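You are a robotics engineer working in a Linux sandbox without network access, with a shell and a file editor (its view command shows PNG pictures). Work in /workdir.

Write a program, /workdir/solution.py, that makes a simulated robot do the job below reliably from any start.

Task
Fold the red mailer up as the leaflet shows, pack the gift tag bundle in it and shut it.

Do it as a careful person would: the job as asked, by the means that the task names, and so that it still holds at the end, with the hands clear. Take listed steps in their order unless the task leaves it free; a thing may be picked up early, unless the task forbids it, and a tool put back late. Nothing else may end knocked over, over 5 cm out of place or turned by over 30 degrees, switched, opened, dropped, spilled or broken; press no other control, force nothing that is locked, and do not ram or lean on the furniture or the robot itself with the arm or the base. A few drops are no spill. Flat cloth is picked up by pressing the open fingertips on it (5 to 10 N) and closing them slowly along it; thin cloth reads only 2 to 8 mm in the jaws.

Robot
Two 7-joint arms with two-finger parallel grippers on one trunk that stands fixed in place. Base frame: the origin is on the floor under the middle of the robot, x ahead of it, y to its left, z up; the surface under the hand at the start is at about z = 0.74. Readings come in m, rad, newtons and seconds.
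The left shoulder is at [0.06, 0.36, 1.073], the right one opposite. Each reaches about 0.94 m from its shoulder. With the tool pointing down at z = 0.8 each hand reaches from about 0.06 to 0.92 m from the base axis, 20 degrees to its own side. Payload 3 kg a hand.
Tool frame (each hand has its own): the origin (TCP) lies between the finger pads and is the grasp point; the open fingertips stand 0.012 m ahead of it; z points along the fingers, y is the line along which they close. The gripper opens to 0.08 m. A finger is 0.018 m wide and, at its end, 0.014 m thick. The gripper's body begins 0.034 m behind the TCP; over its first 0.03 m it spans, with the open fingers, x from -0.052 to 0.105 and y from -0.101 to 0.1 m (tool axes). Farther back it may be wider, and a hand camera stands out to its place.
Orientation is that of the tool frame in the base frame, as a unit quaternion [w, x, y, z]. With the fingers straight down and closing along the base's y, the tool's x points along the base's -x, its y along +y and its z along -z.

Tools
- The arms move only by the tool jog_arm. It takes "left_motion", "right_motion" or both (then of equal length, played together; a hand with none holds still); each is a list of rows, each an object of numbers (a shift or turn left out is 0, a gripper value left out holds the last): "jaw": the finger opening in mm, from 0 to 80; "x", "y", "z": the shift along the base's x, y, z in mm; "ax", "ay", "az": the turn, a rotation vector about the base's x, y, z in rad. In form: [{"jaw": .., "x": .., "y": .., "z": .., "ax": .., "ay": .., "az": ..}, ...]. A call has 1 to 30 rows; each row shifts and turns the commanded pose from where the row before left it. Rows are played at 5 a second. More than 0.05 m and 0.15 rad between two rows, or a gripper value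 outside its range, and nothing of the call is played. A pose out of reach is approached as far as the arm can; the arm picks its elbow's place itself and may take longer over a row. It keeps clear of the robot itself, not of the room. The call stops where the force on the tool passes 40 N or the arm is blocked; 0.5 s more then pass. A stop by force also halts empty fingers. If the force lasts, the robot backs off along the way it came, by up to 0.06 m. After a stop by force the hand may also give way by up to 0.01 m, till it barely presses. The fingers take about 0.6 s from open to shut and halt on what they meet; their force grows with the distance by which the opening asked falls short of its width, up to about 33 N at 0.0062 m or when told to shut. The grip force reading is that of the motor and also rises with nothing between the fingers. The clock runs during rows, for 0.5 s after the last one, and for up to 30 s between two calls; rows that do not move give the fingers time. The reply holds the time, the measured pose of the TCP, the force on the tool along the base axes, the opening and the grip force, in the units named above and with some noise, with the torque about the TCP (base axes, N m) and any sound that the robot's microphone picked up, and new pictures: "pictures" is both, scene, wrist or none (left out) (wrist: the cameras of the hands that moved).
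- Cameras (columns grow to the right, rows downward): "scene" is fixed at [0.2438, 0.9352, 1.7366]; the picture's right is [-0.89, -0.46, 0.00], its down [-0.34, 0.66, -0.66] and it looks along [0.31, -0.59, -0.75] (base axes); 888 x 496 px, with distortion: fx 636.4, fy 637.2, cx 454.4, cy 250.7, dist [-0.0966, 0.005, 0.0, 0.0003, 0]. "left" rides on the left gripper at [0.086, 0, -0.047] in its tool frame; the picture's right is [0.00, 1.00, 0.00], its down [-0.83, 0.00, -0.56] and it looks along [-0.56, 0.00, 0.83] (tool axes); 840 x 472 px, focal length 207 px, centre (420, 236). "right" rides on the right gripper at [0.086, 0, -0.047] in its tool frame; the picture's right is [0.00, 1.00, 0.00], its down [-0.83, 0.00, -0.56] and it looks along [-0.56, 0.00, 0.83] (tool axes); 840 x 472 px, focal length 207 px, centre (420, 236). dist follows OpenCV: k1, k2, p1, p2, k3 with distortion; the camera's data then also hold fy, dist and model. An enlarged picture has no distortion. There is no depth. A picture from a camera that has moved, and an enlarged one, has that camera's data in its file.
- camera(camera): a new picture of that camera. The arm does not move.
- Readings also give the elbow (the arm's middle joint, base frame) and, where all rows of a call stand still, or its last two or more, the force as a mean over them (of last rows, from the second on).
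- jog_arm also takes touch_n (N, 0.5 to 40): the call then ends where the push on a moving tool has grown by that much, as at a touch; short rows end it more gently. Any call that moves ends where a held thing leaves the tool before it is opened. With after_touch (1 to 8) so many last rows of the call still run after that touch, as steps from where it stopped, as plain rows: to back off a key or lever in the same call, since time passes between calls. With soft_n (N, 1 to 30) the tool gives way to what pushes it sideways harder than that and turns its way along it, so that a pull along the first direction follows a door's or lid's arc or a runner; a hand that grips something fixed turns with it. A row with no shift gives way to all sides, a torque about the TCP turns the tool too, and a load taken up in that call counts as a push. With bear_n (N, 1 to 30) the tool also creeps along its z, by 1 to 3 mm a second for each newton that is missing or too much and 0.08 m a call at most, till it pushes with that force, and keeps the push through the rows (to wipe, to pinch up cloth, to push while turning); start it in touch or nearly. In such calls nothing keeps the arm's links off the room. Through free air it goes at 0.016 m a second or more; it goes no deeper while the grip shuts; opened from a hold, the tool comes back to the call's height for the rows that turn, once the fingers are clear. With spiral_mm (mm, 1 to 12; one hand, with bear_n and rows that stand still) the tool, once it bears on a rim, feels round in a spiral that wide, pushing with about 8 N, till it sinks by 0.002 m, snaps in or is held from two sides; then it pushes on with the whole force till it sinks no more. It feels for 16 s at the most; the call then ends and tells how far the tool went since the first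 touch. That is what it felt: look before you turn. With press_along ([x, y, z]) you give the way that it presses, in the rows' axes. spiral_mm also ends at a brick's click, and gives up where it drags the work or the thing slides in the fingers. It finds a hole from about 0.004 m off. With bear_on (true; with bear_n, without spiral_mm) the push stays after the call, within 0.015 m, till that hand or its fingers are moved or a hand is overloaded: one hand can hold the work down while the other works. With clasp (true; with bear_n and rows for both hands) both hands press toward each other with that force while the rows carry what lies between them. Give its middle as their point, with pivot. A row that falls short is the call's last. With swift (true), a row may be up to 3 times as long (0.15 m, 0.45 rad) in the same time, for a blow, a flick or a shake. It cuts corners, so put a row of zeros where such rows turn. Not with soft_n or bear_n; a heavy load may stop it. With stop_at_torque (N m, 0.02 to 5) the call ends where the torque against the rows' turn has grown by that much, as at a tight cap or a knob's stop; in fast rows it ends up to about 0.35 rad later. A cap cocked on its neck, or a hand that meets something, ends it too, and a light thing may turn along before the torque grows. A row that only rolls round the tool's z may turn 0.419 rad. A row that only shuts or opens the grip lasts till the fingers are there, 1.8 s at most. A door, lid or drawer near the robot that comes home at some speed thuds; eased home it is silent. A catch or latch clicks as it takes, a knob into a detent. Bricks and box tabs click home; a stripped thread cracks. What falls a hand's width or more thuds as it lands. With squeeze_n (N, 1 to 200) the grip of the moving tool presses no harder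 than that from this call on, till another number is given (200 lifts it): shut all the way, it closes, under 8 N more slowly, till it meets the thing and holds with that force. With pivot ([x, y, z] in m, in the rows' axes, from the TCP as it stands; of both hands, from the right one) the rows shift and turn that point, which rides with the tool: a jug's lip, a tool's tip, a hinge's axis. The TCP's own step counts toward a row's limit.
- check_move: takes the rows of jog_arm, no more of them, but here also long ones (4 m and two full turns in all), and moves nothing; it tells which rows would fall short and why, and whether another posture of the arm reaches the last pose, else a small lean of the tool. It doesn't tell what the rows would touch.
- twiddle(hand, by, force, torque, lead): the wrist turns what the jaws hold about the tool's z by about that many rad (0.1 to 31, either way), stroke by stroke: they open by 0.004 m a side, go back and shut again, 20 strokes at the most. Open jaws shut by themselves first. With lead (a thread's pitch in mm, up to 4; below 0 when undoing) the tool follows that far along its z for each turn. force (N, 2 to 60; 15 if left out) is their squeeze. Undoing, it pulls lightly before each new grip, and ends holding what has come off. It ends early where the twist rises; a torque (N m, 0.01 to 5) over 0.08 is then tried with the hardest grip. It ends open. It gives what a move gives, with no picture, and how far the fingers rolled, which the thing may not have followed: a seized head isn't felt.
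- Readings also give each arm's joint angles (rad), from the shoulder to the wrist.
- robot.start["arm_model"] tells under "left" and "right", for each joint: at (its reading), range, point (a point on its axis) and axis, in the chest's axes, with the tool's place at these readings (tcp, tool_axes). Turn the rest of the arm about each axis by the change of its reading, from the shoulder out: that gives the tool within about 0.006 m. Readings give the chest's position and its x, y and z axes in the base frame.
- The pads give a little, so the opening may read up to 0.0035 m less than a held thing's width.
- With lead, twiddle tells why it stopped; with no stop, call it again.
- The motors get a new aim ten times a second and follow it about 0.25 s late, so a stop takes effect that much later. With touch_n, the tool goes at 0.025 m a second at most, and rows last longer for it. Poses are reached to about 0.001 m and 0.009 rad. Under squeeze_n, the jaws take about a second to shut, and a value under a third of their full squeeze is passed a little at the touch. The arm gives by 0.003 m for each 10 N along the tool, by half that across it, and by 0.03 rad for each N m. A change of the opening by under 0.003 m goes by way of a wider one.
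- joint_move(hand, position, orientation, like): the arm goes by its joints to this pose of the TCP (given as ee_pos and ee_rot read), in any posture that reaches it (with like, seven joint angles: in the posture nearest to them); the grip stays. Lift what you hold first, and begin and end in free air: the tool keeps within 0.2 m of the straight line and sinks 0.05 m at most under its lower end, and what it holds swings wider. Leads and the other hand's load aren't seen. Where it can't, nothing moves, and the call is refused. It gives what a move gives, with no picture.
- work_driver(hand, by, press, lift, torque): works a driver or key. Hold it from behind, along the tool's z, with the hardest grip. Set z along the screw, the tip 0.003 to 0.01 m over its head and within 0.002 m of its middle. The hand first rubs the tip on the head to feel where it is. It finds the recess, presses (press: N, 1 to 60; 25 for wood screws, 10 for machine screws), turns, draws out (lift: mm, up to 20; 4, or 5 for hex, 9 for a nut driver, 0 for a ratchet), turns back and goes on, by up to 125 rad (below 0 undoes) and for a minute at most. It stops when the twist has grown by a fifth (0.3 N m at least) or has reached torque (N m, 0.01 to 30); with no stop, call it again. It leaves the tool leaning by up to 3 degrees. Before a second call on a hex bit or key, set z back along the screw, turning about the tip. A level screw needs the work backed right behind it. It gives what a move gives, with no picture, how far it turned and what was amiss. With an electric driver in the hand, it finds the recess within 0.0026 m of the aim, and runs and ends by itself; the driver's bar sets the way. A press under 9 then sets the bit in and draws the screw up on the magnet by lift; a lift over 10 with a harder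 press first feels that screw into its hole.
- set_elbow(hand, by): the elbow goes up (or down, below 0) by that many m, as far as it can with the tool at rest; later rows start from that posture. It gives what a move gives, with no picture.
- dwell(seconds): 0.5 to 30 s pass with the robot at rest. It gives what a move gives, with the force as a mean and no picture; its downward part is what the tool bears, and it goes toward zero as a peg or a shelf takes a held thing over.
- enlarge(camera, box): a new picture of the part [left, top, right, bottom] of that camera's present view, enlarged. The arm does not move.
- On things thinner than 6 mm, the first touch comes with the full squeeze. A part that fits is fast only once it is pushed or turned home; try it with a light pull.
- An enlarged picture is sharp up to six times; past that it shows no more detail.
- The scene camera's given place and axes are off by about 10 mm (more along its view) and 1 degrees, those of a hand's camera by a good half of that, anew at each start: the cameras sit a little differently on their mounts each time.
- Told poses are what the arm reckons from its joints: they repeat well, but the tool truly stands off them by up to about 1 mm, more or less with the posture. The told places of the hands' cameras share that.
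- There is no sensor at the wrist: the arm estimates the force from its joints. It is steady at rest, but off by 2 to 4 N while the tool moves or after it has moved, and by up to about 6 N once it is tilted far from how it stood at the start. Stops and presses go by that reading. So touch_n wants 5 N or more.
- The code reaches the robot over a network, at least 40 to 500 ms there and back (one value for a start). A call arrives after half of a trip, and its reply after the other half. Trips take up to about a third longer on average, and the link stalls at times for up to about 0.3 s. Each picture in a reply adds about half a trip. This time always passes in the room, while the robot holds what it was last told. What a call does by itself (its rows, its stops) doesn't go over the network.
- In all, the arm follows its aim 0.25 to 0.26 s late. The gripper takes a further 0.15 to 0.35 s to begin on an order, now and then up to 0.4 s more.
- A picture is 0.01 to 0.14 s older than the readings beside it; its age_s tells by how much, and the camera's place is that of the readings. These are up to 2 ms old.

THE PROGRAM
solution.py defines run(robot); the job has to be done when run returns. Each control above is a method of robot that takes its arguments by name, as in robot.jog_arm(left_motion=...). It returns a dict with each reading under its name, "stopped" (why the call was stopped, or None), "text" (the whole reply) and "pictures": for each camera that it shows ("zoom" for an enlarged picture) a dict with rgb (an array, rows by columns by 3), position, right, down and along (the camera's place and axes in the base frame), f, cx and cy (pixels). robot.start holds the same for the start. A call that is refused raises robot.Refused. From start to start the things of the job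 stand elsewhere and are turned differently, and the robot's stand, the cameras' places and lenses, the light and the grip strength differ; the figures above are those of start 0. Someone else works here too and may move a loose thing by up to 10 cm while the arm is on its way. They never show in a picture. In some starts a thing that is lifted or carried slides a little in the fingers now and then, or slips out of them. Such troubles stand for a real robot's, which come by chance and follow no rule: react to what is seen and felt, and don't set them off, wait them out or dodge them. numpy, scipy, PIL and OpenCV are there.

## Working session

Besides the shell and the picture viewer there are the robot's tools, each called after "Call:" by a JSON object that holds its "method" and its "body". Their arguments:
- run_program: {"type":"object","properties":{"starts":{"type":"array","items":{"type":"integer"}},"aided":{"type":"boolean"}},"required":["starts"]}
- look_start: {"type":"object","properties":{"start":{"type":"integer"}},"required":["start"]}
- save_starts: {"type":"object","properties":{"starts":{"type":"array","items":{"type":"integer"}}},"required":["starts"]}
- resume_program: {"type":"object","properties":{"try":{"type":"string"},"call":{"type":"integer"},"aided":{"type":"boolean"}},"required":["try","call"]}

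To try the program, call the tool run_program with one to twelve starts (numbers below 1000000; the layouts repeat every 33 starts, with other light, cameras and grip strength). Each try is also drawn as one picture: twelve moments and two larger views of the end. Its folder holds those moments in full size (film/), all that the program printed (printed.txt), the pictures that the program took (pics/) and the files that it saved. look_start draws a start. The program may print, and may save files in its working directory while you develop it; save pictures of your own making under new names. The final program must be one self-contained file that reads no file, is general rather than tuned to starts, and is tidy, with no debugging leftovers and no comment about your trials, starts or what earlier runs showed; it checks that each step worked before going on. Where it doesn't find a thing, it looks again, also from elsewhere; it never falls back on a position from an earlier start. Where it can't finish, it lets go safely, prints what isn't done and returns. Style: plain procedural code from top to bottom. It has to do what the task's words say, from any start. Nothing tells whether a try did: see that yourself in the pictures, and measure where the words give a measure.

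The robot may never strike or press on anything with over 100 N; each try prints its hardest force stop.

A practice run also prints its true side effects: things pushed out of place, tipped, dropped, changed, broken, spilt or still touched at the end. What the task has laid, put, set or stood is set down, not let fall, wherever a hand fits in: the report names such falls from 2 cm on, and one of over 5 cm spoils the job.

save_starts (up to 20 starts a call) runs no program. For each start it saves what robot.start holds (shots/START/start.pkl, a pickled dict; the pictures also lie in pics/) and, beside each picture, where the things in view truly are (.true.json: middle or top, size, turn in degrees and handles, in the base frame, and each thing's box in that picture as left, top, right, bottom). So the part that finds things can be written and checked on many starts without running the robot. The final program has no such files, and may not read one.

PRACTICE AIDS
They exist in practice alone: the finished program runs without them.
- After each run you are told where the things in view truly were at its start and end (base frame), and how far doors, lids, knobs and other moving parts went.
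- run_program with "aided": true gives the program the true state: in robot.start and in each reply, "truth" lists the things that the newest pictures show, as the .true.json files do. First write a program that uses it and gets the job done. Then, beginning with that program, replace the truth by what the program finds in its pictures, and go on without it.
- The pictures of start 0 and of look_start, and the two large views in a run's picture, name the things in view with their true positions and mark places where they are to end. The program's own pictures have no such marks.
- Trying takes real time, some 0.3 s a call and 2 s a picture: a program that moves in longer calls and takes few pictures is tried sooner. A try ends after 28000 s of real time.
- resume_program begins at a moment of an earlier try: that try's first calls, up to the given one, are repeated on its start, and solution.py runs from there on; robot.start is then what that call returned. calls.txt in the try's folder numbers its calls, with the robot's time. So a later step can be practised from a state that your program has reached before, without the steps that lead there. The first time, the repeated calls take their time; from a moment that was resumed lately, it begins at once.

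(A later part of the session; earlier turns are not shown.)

```bash
cd /workdir; for s in 18 11 25 30 4; do echo "=== $s"; grep '^\*' runs/055_start$s/log.txt | grep -v bundle | sed -e 's/the force on the tool passed its limit//; s/ | .*\(bwa=[0-9]*\).*/ | \1/' | cut -c1-190; done
```

```text
=== 18
* survey edge 497.7 mount [0.2 -2.5 -8.5 0.4 0.0 0.4] #9 t=13 [671.4 178.8 -34.3] sh0.99 err[-1.3 -0.6 0.3]  | 
* seen #38 t=70 [671.5 179.2 -34.4] sh0.99 err[-1.1 -1.0 0.4]  | 
* seen #56 t=104 [633.4 116.4 -52.7] sh1.00 err[-1.3 -0.7 -0.3]  | 
* seen #77 t=138 [564.1 84.3 -88.6] sh1.00 err[-0.7 -1.1 -0.4]  | 
* seen #90 t=176 [564.5 85.2 -88.6] sh0.89 err[0.2 -1.5 0.6] front=91 | fwa=90 lfe=-35 rfe=-35
* seen #100 t=206 [593.8 122.8 24.8] sh0.88 err[-1.6 0.9 0.2] front=90 | 
* seen #119 t=261 [599.9 112.8 25.8] sh0.78 err[-1.6 1.0 0.2] front=89 back=89 lid=-15 flap=2 | bwa=87
* seen #129 t=290 [642.6 15.9 -90.0] sh0.74 err[-0.1 -1.6 0.0] front=90 back=87 lid=-16 flap=3 | lfe=-35 rbe=-11 rfe=-35
* seen #144 t=332 [644.3 16.6 -90.1] sh0.81 err[-0.4 -1.3 0.1] front=90 back=83 lid=-15 flap=3 fe+=70 be+=70 | lfe=-35 rbe=76 rfe=82
* seen #159 t=372 [645.4 16.5 -90.1] sh0.90 err[-0.4 -1.4 0.1] front=91 back=84 lid=-15 flap=4 fe+=71 be+=58 fe-=70 be-=73 | lfe=82 rbe=76 rfe=82
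*  > heard: click, click
* seen #192 t=445 [645.8 18.8 -90.5] sh0.84 err[-0.2 -1.8 0.5] back=87 lid=-4 flap=5 fe+=71 be+=50 | lfe=90 liwa=92 lowa=90 lwat=88 rbe=76 rfe=82 rlwi=-1
*  > heard: click, click
* seen #220 t=508 [648.7 18.0 -90.0] sh0.91 err[-1.0 -2.7 -0.0] back=88 lid=-4 flap=2 | lfe=90 liwa=92 lowa=90 lwat=88 rbe=89 rfe=90 riwa=92 rlwi=-1 rowa=90 rwat=88
* seen #242 t=546 [648.8 18.5 -90.0] sh0.97 err[-1.5 -2.8 0.0] back=88 lid=-4 flap=3 | lfe=90 liwa=92 lowa=90 lwat=88 rbe=89 rfe=90 riwa=92 rlwi=-1 rowa=90 rwat=88
* seen #261 t=589 [651.3 18.6 -89.3] sh0.94 err[-1.4 -2.3 -0.7] back=89 lid=-3 flap=2 | lfe=90 liwa=92 lowa=90 lwat=88 rbe=89 rfe=90 riwa=92 rlwi=96 rowa=90 rwat=88
* seen #280 t=633 [654.6 19.3 -89.6] sh0.87 err[-1.7 -3.5 -0.4] back=85 lid=-1 flap=259 | lfe=90 liwa=92 llwi=97 lowa=89 lwat=88 rbe=89 rfe=90 riwa=92 rlwi=79 rowa=90 rwat=88
* seen #290 t=658 [661.1 13.1 -0.1] sh0.85 err[-0.1 0.9 0.1] back=84 lid=0 flap=258 | fwa=90 lbe=89 lfe=90 liwa=92 llwi=93 lowa=89 lwat=88 tf=1
* STOPPED stopped in row 8 (right hand):  at 43 N (the reading [0.46 0.73 -0.10 1.78 1.18 0.73 -2.13] [0.06 0.74 0.34 1.83 0.58 0.54 -1.76]
* BLOCKED shut_lid
* seen #310 t=700 [660.6 -21.5 2.6] sh0.92 err[0.5 0.5 0.4] back=92 lid=14 flap=18 | fwa=92 l=14 lbe=90 lfe=90 liwa=92 llwi=93 lowa=90 lwat=88
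* STOPPED stopped in row 7 (right hand):  at 46 N (the reading [0.60 0.76 -0.20 1.76 1.29 0.73 -2.11] [0.20 0.70 0.12 1.82 0.77 0.64 -1.95]
* BLOCKED shut_lid
* seen #330 t=743 [663.6 -56.3 3.3] sh0.95 err[0.4 0.3 -0.3] back=91 lid=14 flap=23 | fwa=92 l=14 lbe=90 lfe=90 liwa=92 llwi=93 lowa=90 lwat=88 rlwi=78
* BLOCKED carry
* seen #343 t=771 [664.1 -6.3 -20.0] sh0.96 err[0.5 -1.6 0.0] back=93 lid=9 flap=73 | fwa=92 l=12 lfe=90 liwa=92 llwi=93 lowa=90 lwat=88 rfe=90 tf=62
* BLOCKED carry
* seen #356 t=800 [688.4 43.1 -44.1] sh0.80 err[-1.6 -1.8 0.1] back=92 lid=14 flap=63 | fwa=92 l=14 lbe=90 lfe=90 liwa=92 llwi=93 lowa=90 lwat=88 tf=65
* STOPPED stopped in row 9 (right hand):  at 48 N (the reading [0.47 -0.20 -0.56 2.54 -0.15 0.78 -0.76] [0.60 0.66 0.02 1.77 0.02 0.58 -1.77]
* BLOCKED carry
* seen #367 t=826 [703.6 59.6 -50.5] sh0.80 err[-1.3 -1.0 0.5] back=91 lid=14 flap=63 | l=15 lbe=90 lfe=90 liwa=92 llwi=93 lowa=90 lwat=88 rfe=90 tf=65
=== 11
* survey edge 396.6 mount [4.7 3.9 12.4 0.7 0.7 0.5] #9 t=14 [524.0 -87.2 -20.0] sh0.99 err[1.2 -0.4 0.0]  | 
* seen #30 t=50 [524.2 -87.4 -20.1] sh0.99 err[1.0 -0.3 0.1]  | 
* seen #62 t=101 [448.1 139.0 -88.3] sh0.98 err[1.0 0.9 -0.7]  | lbe=1
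* seen #75 t=142 [449.5 138.6 -88.3] sh0.89 err[0.6 0.5 -0.7] front=92 | fwa=90 lbe=1 lfe=-36
* seen #85 t=172 [491.2 187.5 25.1] sh0.87 err[1.0 -2.1 -0.1] front=90 | fwa=90 lbe=1 rfe=-35
* seen #106 t=232 [557.2 128.0 36.7] sh0.83 err[-0.7 -0.7 -0.7] front=90 back=56 lid=-6 flap=13 | bwa=54
* seen #117 t=262 [498.2 172.7 23.6] sh0.85 err[0.0 -1.8 -0.6] front=91 back=56 lid=-5 flap=13 | bwa=53
* seen #138 t=321 [549.3 99.2 34.7] sh0.85 err[-1.0 -0.8 0.3] front=91 back=64 lid=-7 flap=8 | bwa=62
* seen #148 t=348 [496.5 174.8 25.0] sh0.85 err[-0.3 -1.8 -0.0] front=90 back=63 lid=-6 flap=9 | bwa=61
* seen #171 t=408 [547.4 107.2 39.1] sh0.92 err[-0.8 -3.5 -0.1] front=85 back=70 lid=-12 flap=8 | bwa=64
* seen #182 t=436 [639.9 16.8 -89.7] sh0.77 err[0.8 0.1 -0.3] front=91 back=63 lid=-6 flap=9 | lfe=-35 rfe=-35
* seen #197 t=474 [640.2 18.3 -89.5] sh0.78 err[2.3 -0.2 -0.5] front=91 back=67 lid=-9 flap=9 fe+=71 be+=72 | lfe=-35 rbe=73 rfe=82
* seen #212 t=512 [640.5 17.4 -89.7] sh0.82 err[2.4 0.5 -0.3] front=91 back=67 lid=-9 flap=9 fe+=71 be+=71 fe-=70 be-=71 | lfe=83 rbe=73 rfe=82
*  > right hand out of reach, approached as far as the arm can: row 10 (row 10: joint 1 at its end (1 is at the shoulder); short by 0.0
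*  > right hand out of reach, approached as far as the arm can: row 2 (row 2: joint 1 at its end (1 is at the shoulder); short by 0.01 
*  > right hand out of reach, approached as far as the arm can: row 4 (row 4: joint 1 at its end (1 is at the shoulder); short by 0.03 
* BLOCKED close_side
* seen #225 t=538 [651.1 36.5 -86.2] sh0.85 err[2.6 0.7 0.2] front=90 back=64 lid=-11 flap=11 fe+=71 be+=71 fe-=70 be-=69 o-=21 | lbe=69 lfe=83 lowa=19 lwat=1 rbe=72 rfe=82
* STOPPED stopped in row 3 (left hand):  at 41 N (the readings [0.92 0.76 -0.52 1.86 0.62 0.65 0.09] [2.46 -1.51 -1.96 1.89 -1.26 0.68 -0.67]
* BLOCKED close_side
* seen #249 t=589 [653.4 38.5 -86.9] sh0.80 err[4.5 -1.6 0.9] front=89 back=68 lid=-16 flap=14 fe+=73 be+=65 fe-=11 be-=74 o-=41 r-=21 i-=91 | lbe=69 lfe=87 liwa=60 lowa=51 lwat=16 rbe=72 rf
* STOPPED stopped in row 3 (left hand):  at 40 N (the readings [1.20 0.92 -0.87 1.82 0.97 0.86 -0.11] [2.48 -1.47 -1.98 1.89 -1.24 0.64 -0.65]
* BLOCKED close_side
* seen #270 t=637 [655.5 35.8 -87.3] sh0.85 err[3.8 -0.7 0.3] front=90 back=67 lid=-14 flap=12 fe+=73 be+=66 fe-=29 be-=73 o-=42 r-=86 i-=45 | lbe=69 lfe=87 liwa=61 lowa=51 lwat=20 rbe=72 rf
=== 25
* survey edge 347.6 mount [3.7 4.6 -6.7 -0.1 -0.3 -0.1] #9 t=13 [552.6 117.5 114.1] sh0.99 err[-0.3 0.7 -0.1]  | 
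* seen #30 t=48 [552.6 117.5 114.0] sh0.98 err[-0.2 0.8 -0.0]  | 
* seen #52 t=83 [516.6 148.7 179.2] sh1.00 err[0.6 0.7 -0.2]  | 
* seen #79 t=129 [411.6 163.7 -91.3] sh1.00 err[0.7 0.4 0.3]  | lfe=1
* seen #92 t=169 [411.9 163.4 -91.3] sh0.90 err[0.4 0.2 0.3] front=91 | fwa=90 lfe=-33
* seen #102 t=198 [449.3 206.6 24.8] sh0.89 err[-0.5 -0.4 0.2] front=90 | fwa=90 rfe=-33
*  > left hand out of reach, approached as far as the arm can: row 18 (row 18: joint 4 at its end (1 is at the shoulder); short by 0.01
* STOPPED stopped in row 1 (right hand):  at 40 N (the reading [-1.46 -0.72 1.58 2.84 1.61 1.32 -2.63] [0.68 0.85 0.26 1.75 0.47 0.43 -1.58]
* BLOCKED raise_back_wall
*  > right hand out of reach, approached as far as the arm can: row 10 (row 10: the arm would meet the other arm; short by 0.005 m and 
=== 30
* survey edge 396.7 mount [-5.6 -0.0 3.6 0.3 -0.4 -0.3] #9 t=13 [632.7 129.0 -160.7] sh0.98 err[0.0 1.1 -0.3]  | 
* seen #30 t=48 [632.9 128.8 -160.6] sh1.00 err[0.2 0.7 -0.4]  | 
* seen #58 t=95 [462.9 138.2 -91.8] sh0.98 err[0.2 0.1 -0.2]  | lfe=1
* seen #71 t=136 [463.1 138.3 -91.9] sh0.88 err[0.3 -0.1 -0.1] front=91 | fwa=90 lfe=-35
* seen #81 t=165 [496.9 173.6 24.5] sh0.87 err[0.3 0.3 0.5] front=89 | fwa=89 rfe=-35
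* seen #100 t=218 [503.1 165.2 25.6] sh0.76 err[-0.2 -0.1 0.4] front=89 back=89 lid=-15 flap=1 | bwa=87
* seen #110 t=246 [631.8 19.5 -90.4] sh0.72 err[0.5 0.2 0.4] front=86 back=85 lid=-14 flap=3 | lfe=-35 rbe=-13 rfe=-35
* seen #125 t=286 [630.9 20.2 -90.7] sh0.73 err[1.2 0.1 -0.3] front=91 back=84 lid=-16 flap=4 fe+=71 be+=72 | lfe=-35 rbe=77 rfe=84
* seen #140 t=328 [630.2 20.4 -90.7] sh0.79 err[1.4 -0.1 -0.3] front=91 back=84 lid=-15 flap=4 fe+=71 be+=78 fe-=70 be-=72 | lfe=81 rbe=77 rfe=84
*  > heard: click, click
* seen #175 t=401 [629.2 23.0 -91.2] sh0.83 err[2.0 -0.2 0.2] back=87 lid=-9 flap=5 fe+=72 be+=77 | lfe=90 liwa=92 lowa=89 lwat=87 rbe=77 rfe=84
*  > heard: click, click
* seen #203 t=462 [630.5 25.9 -91.3] sh0.97 err[-0.1 -0.5 -0.7] back=87 lid=-7 flap=2 | lfe=90 liwa=92 lowa=89 lwat=87 rbe=89 rfe=90 riwa=91 rowa=90 rwat=90
* seen #225 t=500 [631.6 25.7 -91.5] sh0.93 err[-0.3 -1.6 -0.5] back=87 lid=-7 flap=2 | lfe=90 liwa=92 lowa=89 lwat=87 rbe=89 rfe=90 riwa=91 rowa=90 rwat=90
* seen #244 t=540 [634.1 26.0 -91.8] sh0.96 err[0.0 -2.1 -0.2] back=89 lid=-3 flap=-1 | lfe=90 liwa=92 lowa=89 lwat=87 rbe=89 rfe=90 riwa=91 rlwi=96 rowa=90 rwat=89
* seen #263 t=581 [637.1 23.0 -93.5] sh0.93 err[0.1 -2.1 0.5] back=88 lid=-1 flap=-1 | lfe=90 liwa=92 llwi=98 lowa=89 lwat=87 rbe=89 rfe=90 riwa=91 rlwi=92 rowa=90 rwat=89
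* seen #273 t=608 [561.4 15.1 -0.2] sh0.94 err[0.6 -1.1 0.2] back=87 lid=0 flap=-1 | bwa=86
* seen #296 t=662 [561.0 13.5 -0.4] sh0.95 err[1.0 0.5 0.4] back=91 lid=88 flap=78 | bwa=91
=== 4
* survey edge 395.5 mount [0.4 4.4 3.0 0.9 0.2 0.2] #9 t=15 [604.0 183.0 -116.3] sh0.96 err[0.9 0.5 0.3]  | 
* seen #30 t=52 [604.1 182.7 -116.3] sh1.00 err[0.7 0.3 0.3]  | 
* seen #53 t=92 [466.0 139.5 -86.2] sh0.98 err[0.4 -0.0 0.2]  | 
* seen #67 t=118 [459.4 137.3 -88.5] sh0.98 err[0.3 0.6 0.5]  | 
* seen #80 t=158 [460.4 137.7 -88.5] sh0.89 err[0.7 0.6 0.5] front=91 | fwa=90 lfe=-34
* seen #90 t=190 [492.4 181.6 24.6] sh0.88 err[0.7 0.1 0.4] front=90 | rfe=-34
* seen #109 t=247 [498.3 172.5 25.2] sh0.76 err[0.4 -0.7 -0.2] front=90 back=88 lid=-14 flap=2 | bwa=87
* seen #119 t=277 [638.6 13.5 -90.3] sh0.69 err[0.5 0.4 0.3] front=91 back=86 lid=-17 flap=4 | lfe=-34 rbe=-11 rfe=-34
* seen #134 t=321 [639.0 13.3 -90.3] sh0.78 err[1.3 -0.0 0.3] front=91 back=84 lid=-15 flap=4 fe+=71 be+=71 | lfe=-34 rbe=76 rfe=84 rwat=1
* seen #149 t=361 [637.9 12.5 -90.4] sh0.83 err[0.5 0.1 0.4] front=91 back=83 lid=-15 flap=4 fe+=71 be+=73 fe-=70 be-=73 | lfe=80 rbe=76 rfe=84 rwat=1
*  > right hand out of reach, approached as far as the arm can: row 10 (row 10: joint 1 at its end (1 is at the shoulder); short by 0.0
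*  > right hand out of reach, approached as far as the arm can: row 1 (row 1: joint 1 at its end (1 is at the shoulder); short by 0.004
*  > right hand out of reach, approached as far as the arm can: row 4 (row 4: joint 1 at its end (1 is at the shoulder); short by 0.031
* BLOCKED close_side
* seen #162 t=388 [646.1 30.1 -86.1] sh0.80 err[1.2 0.8 0.1] front=91 back=82 lid=-17 flap=4 fe+=71 be+=76 fe-=70 be-=68 | lfe=82 liwa=1 lowa=19 lwat=1 rbe=75 rfe=84
*  > right hand out of reach, approached as far as the arm can: row 9 (row 9: joint 1 at its end (1 is at the shoulder); short by 0.007
*  > right hand out of reach, approached as far as the arm can: row 1 (row 1: joint 1 at its end (1 is at the shoulder); short by 0.004
*  > right hand out of reach, approached as far as the arm can: row 4 (row 4: joint 1 at its end (1 is at the shoulder); short by 0.032
* BLOCKED close_side
* seen #175 t=415 [654.4 42.2 -82.2] sh0.91 err[0.1 -0.4 0.2] front=90 back=80 lid=-16 flap=4 fe+=71 be+=73 fe-=70 be-=76 o-=23 r-=-32 i-=45 | lbe=77 lfe=82 liwa=1 lowa=20 lwat=1 rfe=84
* seen #185 t=442 [639.3 15.2 -90.2] sh0.83 err[0.2 0.7 0.2] front=90 back=80 lid=-15 flap=5 fe+=71 be+=73 fe-=70 be-=77 o-=19 r-=-34 i-=42 | lfe=81 liwa=1 lowa=16 lwat=1 rbe=75 rfe=84
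*  > right hand out of reach, approached as far as the arm can: row 10 (row 10: joint 1 at its end (1 is at the shoulder); short by 0.0
*  > right hand out of reach, approached as far as the arm can: row 1 (row 1: joint 1 at its end (1 is at the shoulder); short by 0.005
*  > right hand out of reach, approached as far as the arm can: row 4 (row 4: joint 1 at its end (1 is at the shoulder); short by 0.031
* BLOCKED close_side
* seen #198 t=471 [650.3 44.0 -83.8] sh0.86 err[0.0 0.7 -0.2] front=90 back=80 lid=-18 flap=5 fe+=71 be+=74 fe-=70 be-=77 o-=21 r-=-34 i-=42 | lbe=76 lfe=83 liwa=1 lowa=20 lwat=1 rfe=83
```

```bash
cd /workdir; ls runs/055_start4 | grep -v state_; sed -n 150,153p runs/055_start4/calls.txt | cut -c1-300; cat dev/dry2.py; ls dev
```

```text
calls.txt
film
film.png
log.txt
pics
printed.txt
solution.py
150 363.2 s jog_arm
151 366.6 s jog_arm
152 368.0 s jog_arm
153 370.9 s jog_arm
"""dry run of the whole job with ideal vision"""
import sys, glob, pickle, numpy as np
sys.path.insert(0, '/workdir/dev'); import dry
np.set_printoptions(precision=0, suppress=True, linewidth=200)
T = pickle.load(open('/workdir/dev/truth.pkl', 'rb')); P = pickle.load(open('/workdir/dev/poses.pkl', 'rb'))
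class R(dry.Dry):
    grip = {}
    def reply(s):
        r = super().reply()
        for h in s.q:
            if s.jaw[h] == 0: r[h + '_grip_force'] = 30; r[h + '_width'] = s.grip.get('w', 0.0035)
        r['text'] = 'heard: click, click'
        return r
    def jog_arm(s, **k):
        r = super().jog_arm(**k); fr = sys._getframe(1); names = []
        while fr and fr.f_code.co_name not in ('attempt', 'run'):
            if fr.f_code.co_name not in ('move', 'go'): names.append('%s:%d' % (fr.f_code.co_name, fr.f_lineno - fr.f_code.co_firstlineno))
            fr = fr.f_back
        s.report('<'.join(names[:3])); return r
def load():
    g = {}; exec(compile(''.join(open(f).read() for f in sorted(glob.glob('/workdir/src/*.py'))), 'sol', 'exec'), g); return g
def go(k, edge, box, bundle, verbose=False):
    print('----', k, edge, np.array(box), np.array(bundle)); g = load(); r = R(k, edge, None, verbose); W = dict(bundle=np.array(bundle, float))
    g['photograph'] = lambda robot: None
    def survey(robot):
        for a in (((660, 0), 420, 180), (box, 300, -90), ((560, box[1]), 400, 0), (box, 275, -60)): g['look'](robot, *a)
        return dict(pose=box, folds={}, fixed={}), edge
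    def observe(robot, m, *o):
        g['look'](robot, m['pose'], 300, -110 + g['wrap'](2 * (m['pose'][2] + 110)) / 2); g['park'](robot, 'right')
        if o: m['folds'].update(o[0])
        m['folds'].update(m['fixed'])
    att = g['attempt']
    def attempt(robot, step, *d):
        R.grip['w'] = 0.0486 if step.__name__ == 'move_bundle' else 0.0035
        if step.__name__ == 'move_bundle': pass
        ok = att(robot, step, *d)
        if step.__name__ == 'move_bundle': W['bundle'] = np.array(d[2][-1], float)
        if step.__name__ == 'draw_bundle_in':
            b = W['bundle']; inw = g['SHOULDER']['right'] - b[:2]; b[:2] += inw / np.linalg.norm(inw) * (np.linalg.norm(inw) - 765 + 45)
        if step.__name__ == 'slide_blank': print('   stroke', d[0], d[1], np.array(d[2][-1]), len(d[2]))
        if not ok: print('BLOCKED', step.__name__)
        if verbose is None: print(step.__name__, 't=%.0f' % r.t)
        return ok
    g.update(survey=survey, observe=observe, attempt=attempt, find_bundle=lambda *a: W['bundle'].copy())
    g['run'](r); print('t=%.0f calls %d' % (r.t, r.n)); return r
if __name__ == '__main__':
    for k in map(int, sys.argv[1:]):
        print(T[k], P[k])
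def step(name, edge, *d, k=15):
    g = load(); r = R(k, edge, None, False); r.report = lambda *a: None; R.grip['w'] = 0.0035
    g['note'](r.start); g['aim'].update({h: g['measured'](h) for h in g['HANDS']}); g['park'](r, 'left', 'right'); r.worst = {}
    ok = g['attempt'](r, g[name], *d)
    print(name, edge, *[np.array(x) for x in d], ok, ' '.join('%s=%s(%s)' % (k, *v) for k, v in r.worst.items()), flush=True)
aid.py
build.py
build.sh
c_steps_047.py
dry.py
dry2.py
e1.py
e10.py
e11.py
e2.py
e3.py
e4.py
e5.py
e6.py
e7.py
e8.py
e9.py
geom_fit.py
kin.py
layouts.pkl
lg.sh
lib.py
mk.sh
mont.py
off.py
old
p1.py
poses.pkl
truth.pkl
vis.py
vt1.py
x1.py
x2.py
x3.py
x4.py
x5.py
```

```bash
cd /workdir; cat dev/dry.py; cat dev/kin.py
```

```text
"""kinematic dry run of a built program: reach, joint margins, arm-arm and table clearance per call"""
import sys, numpy as np, pickle, os
sys.path.insert(0, '/workdir/dev'); import kin
from scipy.spatial.transform import Rotation as Rot
def segdist(a, b, c, d):
    t = np.linspace(0, 1, 12)[:, None]; P = a + t * (b - a); Q = c + t * (d - c)
    return np.sqrt(((P[:, None] - Q[None]) ** 2).sum(-1)).min()
def ball(c, r):
    k = np.arange(26) + .5; z = 1 - 2 * k / 26; a = k * 2.39996
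    return c + 1.05 * r * np.c_[np.sqrt(1 - z * z) * np.cos(a), np.sqrt(1 - z * z) * np.sin(a), z]
def arm_parts(h, q, jaw):
    P, R, pts, axs = kin.fk(h, q, True); parts = kin.hand_world(P, R, jaw)
    w = pts[5]; a6 = axs[5]; a5 = axs[4] * np.sign((w - pts[3]) @ axs[4])
    parts['wrist'] = np.vstack([ball(w - a6 * 10, 52), ball(w + a6 * 75, 50)])
    parts['wrist2'] = np.vstack([ball(w, 50), ball(P - R[:, 2] * 207, 48)])
    parts['fore'] = np.vstack([ball(w + a6 * 75, 45), ball(w - a5 * 250, 60)])
    parts['elbow'] = np.vstack([ball(w - a5 * 250, 62), ball(pts[3], 75)])
    return parts
class Refused(Exception): pass
class Dry:
    dry = True; Refused = Refused
    def __init__(s, k=15, edge=390, box=None, verbose=True):
        st = pickle.load(open('/workdir/shots/%d/start.pkl' % k, 'rb')); s.edge = edge; s.verbose = verbose
        s.q = {h: np.array(st[h + '_joint angles']) for h in ('left', 'right')}
        s.pose = {h: kin.fk(h, s.q[h]) for h in s.q}; s.jaw = {h: 80. for h in s.q}; s.t = 0; s.n = 0; s.box = box
        s.start = s.reply(); s.worst = {}; s.obst = None
    def reply(s):
        r = dict(t=s.t, stopped=None, text='', pictures={})
        for h in s.q:
            p, R = s.pose[h]; x, y, z, w = Rot.from_matrix(R).as_quat()
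            r.update({h + '_ee_pos': p / 1000, h + '_ee_rot': [w, x, y, z], h + '_wrist_force': [0, 0, 0], h + '_wrist_torque': [0, 0, 0], h + '_width': s.jaw[h] / 1000, h + '_grip_force': 0, h + '_joint angles': s.q[h]})
        return r
    def dwell(s, seconds): s.t += seconds; return s.reply()
    def jog_arm(s, left_motion=None, right_motion=None, **kw):
        rows = {h: m for h, m in (('left', left_motion), ('right', right_motion)) if m}; s.n += 1
        N = len(next(iter(rows.values()))); res = dict(arms=(999, ''), table=(999, ''), joint=(9, ''), reach=(0, ''))
        for i in range(N):
            for h, m in rows.items():
                r = m[i]; p, R = s.pose[h]; d = np.array([r.get(k, 0) for k in 'xyz']); a = np.array([r.get(k, 0) for k in ('ax', 'ay', 'az')])
                assert np.linalg.norm(d) <= 50.01 and np.linalg.norm(a) <= 0.1501
                s.pose[h] = (p + d, Rot.from_rotvec(a).as_matrix() @ R); s.jaw[h] = r.get('jaw', s.jaw[h])
                s.q[h], err, mar = kin.ik(h, *s.pose[h], s.q[h])
                j = int(np.argmin(np.minimum(s.q[h] - kin.LO, kin.HI - s.q[h])))
                res['joint'] = min(res['joint'], (round(mar, 2), '%s j%d' % (h[0], j + 1))); res['reach'] = min(res['reach'], (-round(err), h[0]))
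            if i % 2 and i != N - 1: continue
            A = {h: arm_parts(h, s.q[h], s.jaw[h]) for h in s.q}
            d, pair = kin.clearance(A['left'], A['right']); res['arms'] = min(res['arms'], (round(d), '%s/%s' % pair))
            slabs = dict(table=kin.boxpts((s.edge, s.edge + 600), (-900, 900), (600, 740)), stand=kin.boxpts((-200, 185), (-520, 520), (600, 745)),
                         leaflet=np.array([[x, y, z] for y in (-400, 500) for x, z in ((s.edge + 440, 740), (s.edge + 560, 1020), (s.edge + 600, 740))], float))
            for h in rows:
                d, pair = kin.clearance(A[h], slabs, skip=(('f+', 'table'), ('f-', 'table'))); res['table'] = min(res['table'], (round(d), '%s %s/%s' % (h[0], *pair)))
        s.t += N * 0.2 + 0.7
        for k, v in res.items(): s.worst[k] = min(s.worst.get(k, v), v)
        return s.reply()
    def report(s, tag, *a):
        res = s.worst; s.worst = {}
        if not res: return
        lim = dict(arms=18, table=9, joint=0.1, reach=-1)
        bad = [k for k in res if res[k][0] < lim[k]]
        if s.verbose or bad: print('%s %s: %s' % ('!!' if bad else '  ', tag, ' '.join('%s=%s(%s)' % (k, *res[k]) for k in (res if s.verbose else bad))))
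def load(path='/workdir/solution.py'):
    g = {}; exec(compile(open(path).read(), path, 'exec'), g); g['log'] = print; return g
def go(edge, box, verbose=False, k=15):
    print('----', edge, box); g = load(); r = Dry(k, edge, box, verbose); g['say'] = r.report; g['run'](r); r.report('end'); print('t=%.0f' % r.t); return r
import numpy as np, pickle
from scipy.spatial.transform import Rotation as Rot
from scipy.optimize import least_squares
from scipy.spatial import cKDTree, ConvexHull
AM = pickle.load(open('/workdir/shots/0/start.pkl','rb'))['arm_model']
CH = np.array([0,0,1073.])
def rod(a,t):
    K=np.array([[0,-a[2],a[1]],[a[2],0,-a[0]],[-a[1],a[0],0]]); return np.eye(3)+np.sin(t)*K+(1-np.cos(t))*K@K
def fk(h,q,full=False):
    m=AM[h]; R=np.eye(3); t=np.zeros(3); pts=[]; axs=[]
    for i in range(7):
        a=np.array(m['axis'][i]); a/=np.linalg.norm(a); p=np.array(m['point'][i])*1000
        pts.append(R@p+t+CH); axs.append(R@a)
        Ri=rod(a,q[i]-m['at'][i]); t=t+R@(p-Ri@p); R=R@Ri
    P=R@(np.array(m['tcp'])*1000)+t+CH; Rt=R@np.array(m['tool_axes']).T
    return (P,Rt,np.array(pts),np.array(axs)) if full else (P,Rt)
LO=np.array(AM['left']['range'])[:,0]; HI=np.array(AM['left']['range'])[:,1]
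def ik(h,p,R,q0=None,w3=1.0):
    """damped IK keeping j3 small; limits ignored, margin reported"""
    q=np.array([0.3,0.4,0.1,2.0,0,0.7,0.]) if q0 is None else np.array(q0,float)
    for it in range(100):
        P,Rt,pts,axs=fk(h,q,True)
        e=np.r_[(p-P)/300,Rot.from_matrix(R@Rt.T).as_rotvec()]
        J=np.vstack([np.cross(axs,P-pts).T/300,axs.T])
        Jp=J.T@np.linalg.inv(J@J.T+1e-4*np.eye(6))
        g=np.zeros(7); g[2]=-(q[2]-0.1)*0.5*w3
        g+=-2*np.clip(q-(HI-0.25),0,None)+2*np.clip(LO+0.25-q,0,None)
        dq=Jp@e+(np.eye(7)-np.linalg.pinv(J)@J)@g*0.5
        n=np.abs(dq).max(); q=q+dq*min(1,0.3/max(n,1e-9)); q[3]=max(q[3],0.47)
        if n<1e-4: break
    P,Rt=fk(h,q); err=np.linalg.norm(p-P)
    if q0 is None:
        if q[6]>HI[6]+0.28: q[6]-=2*np.pi
        if q[6]<LO[6]-0.28: q[6]+=2*np.pi
    return q,err,min((q-LO).min(),(HI-q).min())
def boxpts(x,y,z): return np.array([[a,b,c] for a in x for b in y for c in z],float)
def hand_parts(jaw):
    j=jaw/2; P={}
    for s,n in ((1,'f+'),(-1,'f-')):
        P[n]=np.vstack([boxpts((-9,9),(s*j,s*(j+13.5)),(12,)),boxpts((-10.5,10.5),(s*j,s*(j+25.5)),(-24,-35))])
    P['body']=np.vstack([boxpts((-17,17),(-98,98),(-34.5,)),boxpts((-20,20),(-104,104),(-46,-110)),boxpts((-32,32),(-32,32),(-100,))])
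    P['block']=boxpts((-53,-28),(-18,18),(-44,-87))
    P['cam']=np.array([[x,y,z] for x,z in ((74,-62),(94,-47),(114,-72),(94,-88)) for y in (-16,16)],float)
    P['stalk']=np.array([[x,y,z] for x,z in ((28,-90),(32,-102),(80,-69),(86,-81)) for y in (-7,7)],float)
    a=np.linspace(0,2*np.pi,12,endpoint=False)
    P['l7']=np.array([[46*np.cos(t),46*np.sin(t),z] for t in a for z in (-108,-160)])
    P['grip']=boxpts((-25,25),(-100,100),(-108,-135))
    P['l6']=np.array([[54*np.cos(t),54*np.sin(t),z] for t in a for z in (-155,-265)])
    return P
def hand_world(p,R,jaw): return {k:v@R.T+p for k,v in hand_parts(jaw).items()}
def gjk(A,B):
    """distance between convex point sets (0 when they overlap), Gilbert's iteration with simplex QP"""
    from scipy.optimize import nnls
    D=(A[:,None,:]-B[None,:,:]).reshape(-1,3)
    M=np.vstack([D.T,np.full(len(D),1e4)]); x,_=nnls(M,np.array([0,0,0,1e4]),maxiter=2000)
    return np.linalg.norm(D.T@x/x.sum())
def clearance(PA,PB,skip=()):
    best=(1e9,None)
    c=[]
    for a,A in PA.items():
        for b,B in PB.items():
            if (a,b) in skip or a in skip or b in skip: continue
            gap=np.linalg.norm(np.maximum(0,np.maximum(A.min(0)-B.max(0),B.min(0)-A.max(0))))
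            c.append((gap,a,b))
    for gap,a,b in sorted(c):
        if gap>=best[0]: break
        d=gjk(PA[a],PB[b])
        if d<best[0]: best=(d,(a,b))
    return best
if __name__=='__main__':
    print(fk('left',[0.264,0.799,0.159,1.798,0.829,0.532,1.162]))
    P,R=fk('left',[0.264,0.799,0.159,1.798,0.829,0.532,1.162]); print(ik('left',P,R))
    P,R=fk('right',[0.415,0.569,0.162,2.232,-0.251,0.358,0.841]); print(P,ik('right',P,R))
```

```bash
cd /workdir; grep -h "out of reach" runs/055_start{4,32,25}/log.txt | head -3; grep -n -A45 'seen #135' runs/055_start8/log.txt | tail -32 | cut -c1-200
```

```text
*  > right hand out of reach, approached as far as the arm can: row 10 (row 10: joint 1 at its end (1 is at the shoulder); short by 0.0
*  > right hand out of reach, approached as far as the arm can: row 1 (row 1: joint 1 at its end (1 is at the shoulder); short by 0.004
*  > right hand out of reach, approached as far as the arm can: row 4 (row 4: joint 1 at its end (1 is at the shoulder); short by 0.031
90-  close_side:6 #157 t=364 R[52.1 -52.5 26.4] f[0 0 7] w1.8 | bwa=76 fwa=90 l=-9 lbe=78 lfe=87 lowa=25 lwat=1 rbe=74 rfe=81 [-3 1 1] y-0 t0
91-  right_back_wall:7 #159 t=367 L[-58.0 107.3 172.8] f[1 4 1] R[52.6 -53.1 26.5] f[0 0 8] w1.8 | bwa=76 fwa=90 l=-9 lbe=78 lfe=87 rbe=74 rfe=81 tf=-1 [-2 1 1] y-0 t0
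92-  right_back_wall:8 #160 t=372 R[52.6 -53.2 26.5] f[2 0 6] w1.8 | bwa=88 fwa=90 l=2 lbe=77 lfe=87 rbe=74 rfe=81 rlwi=-1 tf=1 [-2 1 1] y-0 t0
93-  roll_side_wall:7 #162 t=376 L[-198.1 -5.2 18.0] f[-0 4 2] w0.0 R[52.6 -53.2 26.5] f[1 0 6] w1.8 | bwa=88 fwa=90 lbe=77 lfe=87 lowa=19 rbe=74 rfe=81 rlwi=-1 [-2 1 1] y-0 t0
94-  roll_side_wall:8 #163 t=384 L[-81.1 -12.1 48.7] f[0 -1 2] R[53.4 -52.8 26.5] f[3 0 7] w1.8 | bwa=82 fwa=90 l=2 lbe=94 lfe=90 liwa=20 lowa=90 lwat=80 rbe=74 rfe=81 [-1 2 1] y-0 t0
95-  roll_side_wall:8 #164 t=385 L[-79.7 -11.7 34.8] f[-0 1 5] R[53.4 -52.8 26.5] f[3 0 7] w1.8 | bwa=83 fwa=90 lbe=94 lfe=90 liwa=39 lowa=90 lwat=85 rbe=74 rfe=81 [-1 2 1] y-0 t0
96-  roll_side_wall:11 #165 t=386 L[-71.9 -11.7 32.8] f[-2 0 3] R[53.3 -52.8 26.5] f[2 -0 7] w1.8 | bwa=84 fwa=90 l=2 lbe=92 lfe=90 liwa=34 lowa=90 lwat=90 rbe=74 rfe=81 [-1 1 1] y-0 t0
97-  roll_side_wall:11 #166 t=388 L[-72.8 -12.2 24.9] f[-0 1 3] R[53.2 -52.8 26.5] f[2 0 7] w1.8 | bwa=84 fwa=90 lbe=92 lfe=90 liwa=41 lowa=90 lwat=93 rbe=74 rfe=81 [-1 1 1] y-0 t0
98-  roll_side_wall:11 #167 t=389 L[-73.1 -11.7 17.3] f[1 3 2] R[53.1 -52.8 26.5] f[2 -0 7] w1.8 | bwa=86 fwa=90 lbe=90 lfe=90 liwa=42 lowa=90 lwat=101 rbe=74 rfe=81 [-2 1 1] y-0 t0
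99-  roll_side_wall:11 #168 t=391 L[-75.8 -11.8 12.2] f[-0 2 -0] R[53.5 -52.6 26.5] f[2 -0 7] w1.8 | bwa=86 fwa=90 lbe=90 lfe=90 liwa=51 lowa=90 lwat=102 rbe=74 rfe=81 [-1 2 1] y-0 t0
100-  roll_side_wall:11 #169 t=393 L[-79.4 -11.7 13.3] f[-1 2 1] R[53.2 -52.6 26.5] f[2 -0 7] w1.8 | bwa=86 fwa=90 lbe=90 lfe=90 liwa=58 lowa=90 lwat=102 rbe=74 rfe=81 [-2 1 1] y-0 t0
101-  roll_side_wall:11 #170 t=394 L[-82.9 -11.7 14.0] f[-2 2 -0] w14.0 R[52.5 -52.8 26.4] f[2 -0 7] w1.8 | bwa=86 fwa=90 lbe=89 lfe=90 liwa=84 lowa=90 lwat=84 rbe=74 rfe=81 [-2 1 1] y-0 t0
102-  roll_side_wall:11 #171 t=395 L[-86.1 -11.5 14.5] f[-4 2 0] w5.9 R[53.0 -52.8 26.4] f[2 -1 7] w1.8 | bwa=86 fwa=90 lbe=90 lfe=90 liwa=108 lowa=90 lwat=72 rbe=74 rfe=81 [-2 2 1] y-0 t0
103-  close_side:10 #172 t=396 L[-86.0 -11.6 14.5] f[-4 1 1] w5.9 R[53.1 -53.0 26.6] f[3 -0 2] w1.8 | bwa=86 fwa=90 lbe=90 lfe=90 liwa=108 lowa=90 lwat=72 rbe=74 rfe=81 [-2 1 1] y-0 t0
104-  lock_side_wall:6 #173 t=397 L[-85.4 -11.6 15.1] f[-3 2 2] R[52.2 -53.3 26.4] f[2 -0 1] w1.8 | bwa=86 fwa=90 lbe=90 lfe=90 liwa=99 lowa=90 lwat=76 rbe=74 rfe=81 [-3 1 1] y-0 t0
105-  lock_side_wall:7 #174 t=399 L[-85.4 -11.7 6.3] f[1 3 7] w11.9 R[51.6 -53.2 26.5] f[-1 -1 1] w1.8 | bwa=86 fwa=90 lbe=89 lfe=90 liwa=95 lowa=89 lwat=78 rbe=74 rfe=81 [-4 2 1] y-0 t0
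106-  lock_side_wall:11 #175 t=400 L[-85.3 -11.7 6.3] f[2 2 8] w11.9 R[51.8 -52.9 26.5] f[-2 -1 2] w1.8 | bwa=86 fwa=90 lbe=89 lfe=90 liwa=95 lowa=89 lwat=78 rbe=74 rfe=81 [-3 1 1] y-0 t0
107-  lock_side_wall:12 #176 t=401 L[-85.3 -11.7 6.4] f[2 0 14] w11.5 R[51.9 -52.8 26.5] f[-2 0 1] w1.8 | bwa=86 fwa=90 lbe=89 lfe=90 liwa=96 lowa=89 lwat=78 rbe=74 rfe=81 [-3 1 1] y-0 t0
108-  lock_side_wall:11 #177 t=402 L[-85.3 -11.7 6.4] f[1 0 14] w11.5 R[51.9 -52.8 26.5] f[-2 0 1] w1.8 | bwa=86 fwa=90 lbe=89 lfe=90 liwa=96 lowa=89 lwat=78 rbe=74 rfe=81 [-3 1 1] y-0 t0
109-  lock_side_wall:12 #178 t=403 L[-85.2 -11.7 6.4] f[-0 1 20] w11.5 R[51.9 -52.8 26.5] f[-2 0 1] w1.8 | bwa=86 fwa=90 lbe=89 lfe=90 liwa=96 lowa=89 lwat=78 rbe=74 rfe=81 [-3 1 1] y-0 t0
110-  lock_side_wall:11 #179 t=404 L[-85.2 -11.7 6.4] f[0 0 19] w11.5 R[51.9 -52.8 26.5] f[-2 0 1] w1.8 | bwa=86 fwa=90 lbe=89 lfe=90 liwa=96 lowa=89 lwat=78 rbe=74 rfe=81 [-3 1 1] y-0 t0
111-  lock_side_wall:12 #180 t=405 L[-85.2 -11.7 6.4] f[1 -1 25] w11.5 R[51.9 -52.8 26.6] f[-2 1 1] w1.8 | bwa=86 fwa=90 lbe=89 lfe=90 liwa=96 lowa=89 lwat=78 rbe=74 rfe=81 [-3 1 1] y-0 t0
112-  lock_side_wall:11 #181 t=406 L[-85.2 -11.7 6.4] f[0 -1 25] w11.5 R[51.9 -52.8 26.5] f[-2 1 1] w1.8 | bwa=86 fwa=90 lbe=89 lfe=90 liwa=96 lowa=89 lwat=78 rbe=74 rfe=81 [-3 1 1] y-0 t0
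113-  lock_side_wall:12 #182 t=406 L[-85.2 -11.7 6.4] f[1 0 30] w11.5 R[51.9 -52.9 26.6] f[-2 1 1] w1.8 | bwa=86 fwa=90 lbe=89 lfe=90 liwa=96 lowa=89 lwat=78 rbe=74 rfe=81 [-3 1 1] y-0 t0
114-  lock_side_wall:11 #183 t=408 L[-85.2 -11.7 6.4] f[1 0 30] w11.5 R[51.9 -52.9 26.6] f[-2 1 1] w1.8 | bwa=86 fwa=90 lbe=89 lfe=90 liwa=96 lowa=89 lwat=78 rbe=74 rfe=81 [-3 1 1] y-0 t0
115-  lock_side_wall:12 #184 t=408 L[-85.2 -11.7 6.3] f[-0 -2 37] w11.5 R[51.9 -52.8 26.6] f[-2 2 1] w1.8 | bwa=86 fwa=90 lbe=89 lfe=90 liwa=96 lowa=89 lwat=78 rbe=74 rfe=81 [-3 1 1] y-0 t0
116-  lock_side_wall:13 #185 t=410 L[-85.6 -11.5 100.6] f[-2 3 2] R[52.4 -52.7 26.4] f[0 -0 1] w1.8 | fwa=90 l=1 lbe=89 lfe=90 liwa=96 lowa=89 lwat=77 rbe=74 rfe=81 [-3 1 1] y-0 t0
117-* seen #191 t=424 [647.7 17.8 -86.0] sh0.89 err[-1.1 1.4 -1.0] front=92 back=87 lid=-1 flap=4 fe+=72 be+=74 be-=79 fe-=71 o-=90 r-=90 i-=90 | lbe=89 lfe=89 liwa=96 lowa=89 lwat=77 rbe=74 rfe=81 rl
118-  pinch_front_wall:4 #193 t=431 R[53.9 -52.5 27.2] f[0 -1 1] | bwa=86 fwa=90 l=1 lfe=89 liwa=96 lowa=89 lwat=77 rbe=74 rfe=81 rlwi=-1 [-1 1 1] y-1 t0
119-  pinch_front_wall:5 #194 t=432 R[53.7 -52.2 27.3] f[-1 -1 1] w1.8 | bwa=85 fwa=90 l=1 lbe=84 lfe=88 liwa=58 lowa=51 rbe=74 rfe=81 rlwi=-1 [-1 2 1] y0 t0
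120-  close_side:6 #195 t=433 R[53.7 -52.3 27.2] f[-1 -1 6] w1.8 | bwa=85 fwa=90 l=1 lbe=84 lfe=88 liwa=58 lowa=51 rbe=74 rfe=81 rlwi=-1 [-1 2 1] y0 t0
121-  right_back_wall:7 #197 t=437 R[54.0 -52.4 27.3] f[0 -1 2] w1.8 | bwa=84 fwa=90 l=2 lfe=88 liwa=58 rbe=74 rfe=81 rlwi=-1 tf=1 [-1 2 1] y0 t0
```

```bash
cd /workdir; for s in 2 18 30; do echo == $s; grep -E '^  (lock_side_wall|roll_side_wall:11)|heard' runs/055_start$s/log.txt | sed -E 's/ t=[0-9]+//; s/(fwa|tf|rlwi|llwi| l)=-?[0-9]+//g; s/_side_wall//' | awk '/lock/||/heard/{if(p!="")print p; p=""; print; next}{p=$0}' | cut -c1-190; done
```

```text
== 2
  roll:11 #202 L[-84.8 -11.5 14.2] f[-1 1 0] w6.2 R[52.8 -54.5 26.2] f[1 -0 9] w1.8 | bwa=82  lbe=90 lfe=90 liwa=113 lowa=90 lwat=67 rbe=76 rfe=82 [-2 -2 1] y0 t0
  lock:6 #204 L[-84.4 -11.7 14.3] f[0 0 0] R[51.7 -54.6 26.3] f[-3 -2 1] w1.8 | bwa=82  lbe=90 lfe=90 liwa=112 lowa=90 lwat=63 rbe=76 rfe=82 [-3 -2 1] y0 t0
  lock:7 #205 L[-84.7 -11.5 7.0] f[1 -1 11] R[52.1 -54.6 26.3] f[-1 -1 1] w1.8 | bwa=83  lbe=89 lfe=90 liwa=103 lowa=90 lwat=73 rbe=76 rfe=82 [-3 -2 1] y0 t0
  lock:11 #206 L[-85.3 -11.4 7.0] f[-0 -1 12] w6.4 R[52.1 -54.7 26.4] f[0 -2 1] w1.8 | bwa=83  lbe=90 lfe=90 liwa=106 lowa=90 lwat=74 rbe=76 rfe=82 [-3 -2 1] y0 t0
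  lock:12 #207 L[-85.2 -11.7 6.2] f[-0 -0 14] R[52.2 -54.7 26.4] f[-2 -2 1] w1.8 | bwa=83  lbe=89 lfe=90 liwa=94 lowa=89 lwat=85 rbe=76 rfe=82 [-3 -2 1] y0 t0
  lock:11 #208 L[-85.4 -11.4 6.0] f[-1 0 15] w6.3 R[52.2 -54.7 26.5] f[-1 -0 2] w1.8 | bwa=84  lbe=90 lfe=90 liwa=93 lowa=90 lwat=87 rbe=76 rfe=82 [-3 -2 1] y0 t0
  lock:12 #209 L[-85.2 -11.4 5.8] f[-0 1 18] R[52.2 -54.7 26.4] f[-2 1 2] w1.8 | bwa=84  lbe=90 lfe=90 liwa=90 lowa=90 lwat=89 rbe=76 rfe=82 [-3 -2 1] y0 t0
*  > heard: click, click
  lock:13 #210 L[-84.8 -11.4 100.2] f[-2 -0 1] R[52.1 -54.7 26.4] f[-2 -2 2] w1.8 |  lbe=89 lfe=90 liwa=90 lowa=89 lwat=89 rbe=76 rfe=82 [-3 -2 1] y0 t0
  roll:11 #234 L[-50.0 -54.0 27.1] f[1 0 10] w2.0 R[86.3 -13.0 14.3] f[-4 -1 1] w6.2 | bwa=84  lbe=89 lfe=89 liwa=90 lowa=89 lwat=89 rbe=89 rfe=90 riwa=102  rowa=90 rwat=78 [3 2 4] y0 t2
  lock:6 #236 L[-50.5 -53.5 27.5] f[-1 -1 5] w1.8 R[86.4 -11.9 16.3] f[-1 -1 0] | bwa=84  lbe=89 lfe=89 liwa=90 lowa=89 lwat=89 rbe=89 rfe=90 riwa=100  rowa=90 rwat=79 [2 2 4] y0 t2
  lock:7 #237 L[-50.6 -53.9 26.6] f[2 -1 4] w2.0 R[87.1 -12.4 7.0] f[-1 0 6] | bwa=84  lbe=89 lfe=89 liwa=90 lowa=89 lwat=89 rbe=89 rfe=90 riwa=91  rowa=90 rwat=89 [2 1 1] y0 t0
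*  > heard: click, click
  lock:13 #238 L[-51.2 -53.7 27.5] f[-0 -2 5] w1.8 R[86.7 -12.0 101.2] f[0 -1 0] |  lbe=89 lfe=89 liwa=90 lowa=89 lwat=90 rbe=89 rfe=90 riwa=91  rowa=90 rwat=90 [1 2 3] y0 t2
== 18
  roll:11 #180 L[-85.9 -11.6 14.5] f[-1 -1 0] w6.1 R[51.6 -54.4 27.3] f[-3 1 6] w1.9 | bwa=85  lbe=90 lfe=90 liwa=107 lowa=90 lwat=73 rbe=76 rfe=82 [-2 -0 1] y0 t0
  lock:6 #182 L[-85.4 -12.0 14.9] f[1 -1 0] R[52.1 -54.5 27.3] f[-2 1 -0] w1.9 | bwa=85  lbe=89 lfe=90 liwa=105 lowa=90 lwat=73 rbe=76 rfe=82 [-2 -1 1] y0 t0
  lock:7 #183 L[-85.2 -12.0 6.9] f[0 -0 8] R[52.2 -54.6 27.3] f[-2 1 -1] w1.9 | bwa=85  lbe=89 lfe=90 liwa=105 lowa=90 lwat=74 rbe=76 rfe=82 [-2 -1 1] y0 t0
  lock:11 #184 L[-85.5 -12.1 5.7] f[-0 -1 6] w6.5 R[52.4 -54.6 27.4] f[-1 -1 -2] w1.9 | bwa=85  lbe=90 lfe=90 liwa=92 lowa=90 lwat=88 rbe=76 rfe=82 [-2 -1 1] y0 t0
*  > heard: click, click
  lock:12 #185 L[-85.3 -12.0 5.6] f[1 -0 9] R[52.3 -54.6 27.4] f[-1 -1 -2] w1.9 | bwa=85  lbe=90 lfe=90 liwa=92 lowa=90 lwat=88 rbe=76 rfe=82 [-2 -1 1] y0 t0
  lock:13 #186 L[-85.7 -12.2 100.5] f[-1 0 0] R[52.1 -54.7 27.4] f[-1 -0 -1] w1.9 |  lbe=89 lfe=90 liwa=92 lowa=90 lwat=88 rbe=76 rfe=82 [-2 -1 1] y0 t0
  roll:11 #210 L[-50.4 -53.9 26.2] f[4 1 5] w1.9 R[85.4 -12.1 15.6] f[-5 -0 -2] w6.5 | bwa=85  lbe=89 lfe=90 liwa=92 lowa=90 lwat=88 rbe=90 rfe=90 riwa=102  rowa=90 rwat=79 [2 0 1] y1 t0
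  lock:6 #212 L[-52.7 -53.4 26.7] f[0 -1 1] w1.9 R[84.9 -12.1 15.5] f[-3 2 -2] | bwa=85  lbe=89 lfe=90 liwa=92 lowa=90 lwat=88 rbe=89 rfe=90 riwa=97  rowa=90 rwat=82 [-0 0 1] y1 t0
  lock:7 #213 L[-52.3 -53.5 26.5] f[1 -0 1] w1.9 R[85.3 -12.8 5.6] f[-4 2 4] | bwa=85  lbe=89 lfe=90 liwa=92 lowa=90 lwat=88 rbe=89 rfe=90 riwa=92  rowa=90 rwat=88 [-0 0 1] y-0 t0
*  > heard: click, click
  lock:13 #214 L[-52.8 -53.2 26.7] f[-0 1 1] w1.9 R[85.8 -12.0 100.6] f[-1 -0 -1] |  lbe=89 lfe=90 liwa=92 lowa=90 lwat=88 rbe=89 rfe=90 riwa=92  rowa=90 rwat=88 [-1 0 1] y1 t0
== 30
  roll:11 #161 L[-85.2 -10.7 13.9] f[3 -1 0] w6.2 R[51.5 -55.3 26.3] f[-0 2 6] w2.0 | bwa=83  lbe=90 lfe=90 liwa=108 lowa=90 lwat=72 rbe=77 rfe=84 [-2 -1 1] y-0 t0
  lock:6 #163 L[-85.8 -10.2 13.9] f[2 1 -1] R[52.8 -54.5 26.6] f[-0 2 1] w1.7 | bwa=83  lbe=90 lfe=90 liwa=108 lowa=90 lwat=72 rbe=77 rfe=84 [-1 -1 1] y-0 t0
  lock:7 #164 L[-85.7 -10.6 6.5] f[0 1 8] R[52.7 -54.5 26.6] f[1 1 0] w1.7 | bwa=83  lbe=89 lfe=90 liwa=102 lowa=90 lwat=78 rbe=77 rfe=84 [-1 -1 1] y-0 t0
  lock:11 #165 L[-84.7 -10.6 5.9] f[2 -1 8] w6.4 R[52.3 -54.6 26.4] f[-1 1 1] w1.7 | bwa=83  lbe=89 lfe=90 liwa=99 lowa=90 lwat=82 rbe=77 rfe=84 [-2 -1 1] y-0 t0
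  lock:12 #166 L[-84.8 -10.8 5.4] f[4 -2 11] R[52.3 -54.6 26.5] f[-2 2 0] w1.7 | bwa=84  lbe=89 lfe=90 liwa=91 lowa=89 lwat=88 rbe=77 rfe=84 [-2 -1 1] y-0 t0
  lock:11 #167 L[-84.7 -10.8 5.4] f[1 -2 12] w6.2 R[52.3 -54.6 26.4] f[-2 2 0] w1.7 | bwa=84  lbe=89 lfe=90 liwa=92 lowa=90 lwat=89 rbe=77 rfe=84 [-2 -1 1] y-0 t0
*  > heard: click, click
  lock:12 #168 L[-84.7 -10.7 5.3] f[3 -1 17] R[52.3 -54.6 26.5] f[-2 2 -0] w1.7 | bwa=84  lbe=89 lfe=90 liwa=92 lowa=89 lwat=89 rbe=77 rfe=84 [-2 -1 1] y-0 t0
  lock:13 #169 L[-85.9 -11.0 99.9] f[1 0 -0] R[53.0 -54.6 26.5] f[2 0 -0] w1.7 |  lbe=89 lfe=90 liwa=92 lowa=89 lwat=87 rbe=77 rfe=84 [-1 -1 1] y-0 t0
  roll:11 #193 L[-52.1 -54.0 27.6] f[5 -2 6] w1.7 R[84.5 -12.3 14.5] f[-5 1 -0] w6.2 | bwa=85  lbe=89 lfe=89 liwa=92 lowa=89 lwat=87 rbe=90 rfe=90 riwa=106 rowa=90 rwat=75 [1 1 1] y0 t0
  lock:6 #195 L[-53.7 -53.2 27.3] f[3 2 2] w1.7 R[84.1 -11.8 14.2] f[0 0 -1] | bwa=85  lbe=89 lfe=90 liwa=92 lowa=89 lwat=87 rbe=89 rfe=90 riwa=102 rowa=90 rwat=78 [-1 2 1] y0 t0
  lock:7 #196 L[-53.3 -53.4 27.3] f[5 3 2] w1.7 R[85.0 -12.0 5.9] f[-4 1 5] | bwa=85  lbe=89 lfe=90 liwa=92 lowa=89 lwat=87 rbe=89 rfe=90 riwa=91 rowa=90 rwat=90 [-1 2 1] y0 t0
*  > heard: click, click
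  lock:13 #197 L[-53.8 -53.5 27.3] f[2 -2 3] w1.7 R[86.0 -11.8 100.5] f[1 1 -0] |  lbe=89 lfe=90 liwa=92 lowa=89 lwat=87 rbe=89 rfe=90 riwa=91 rowa=90 rwat=90 [-1 2 1] y0 t0
```

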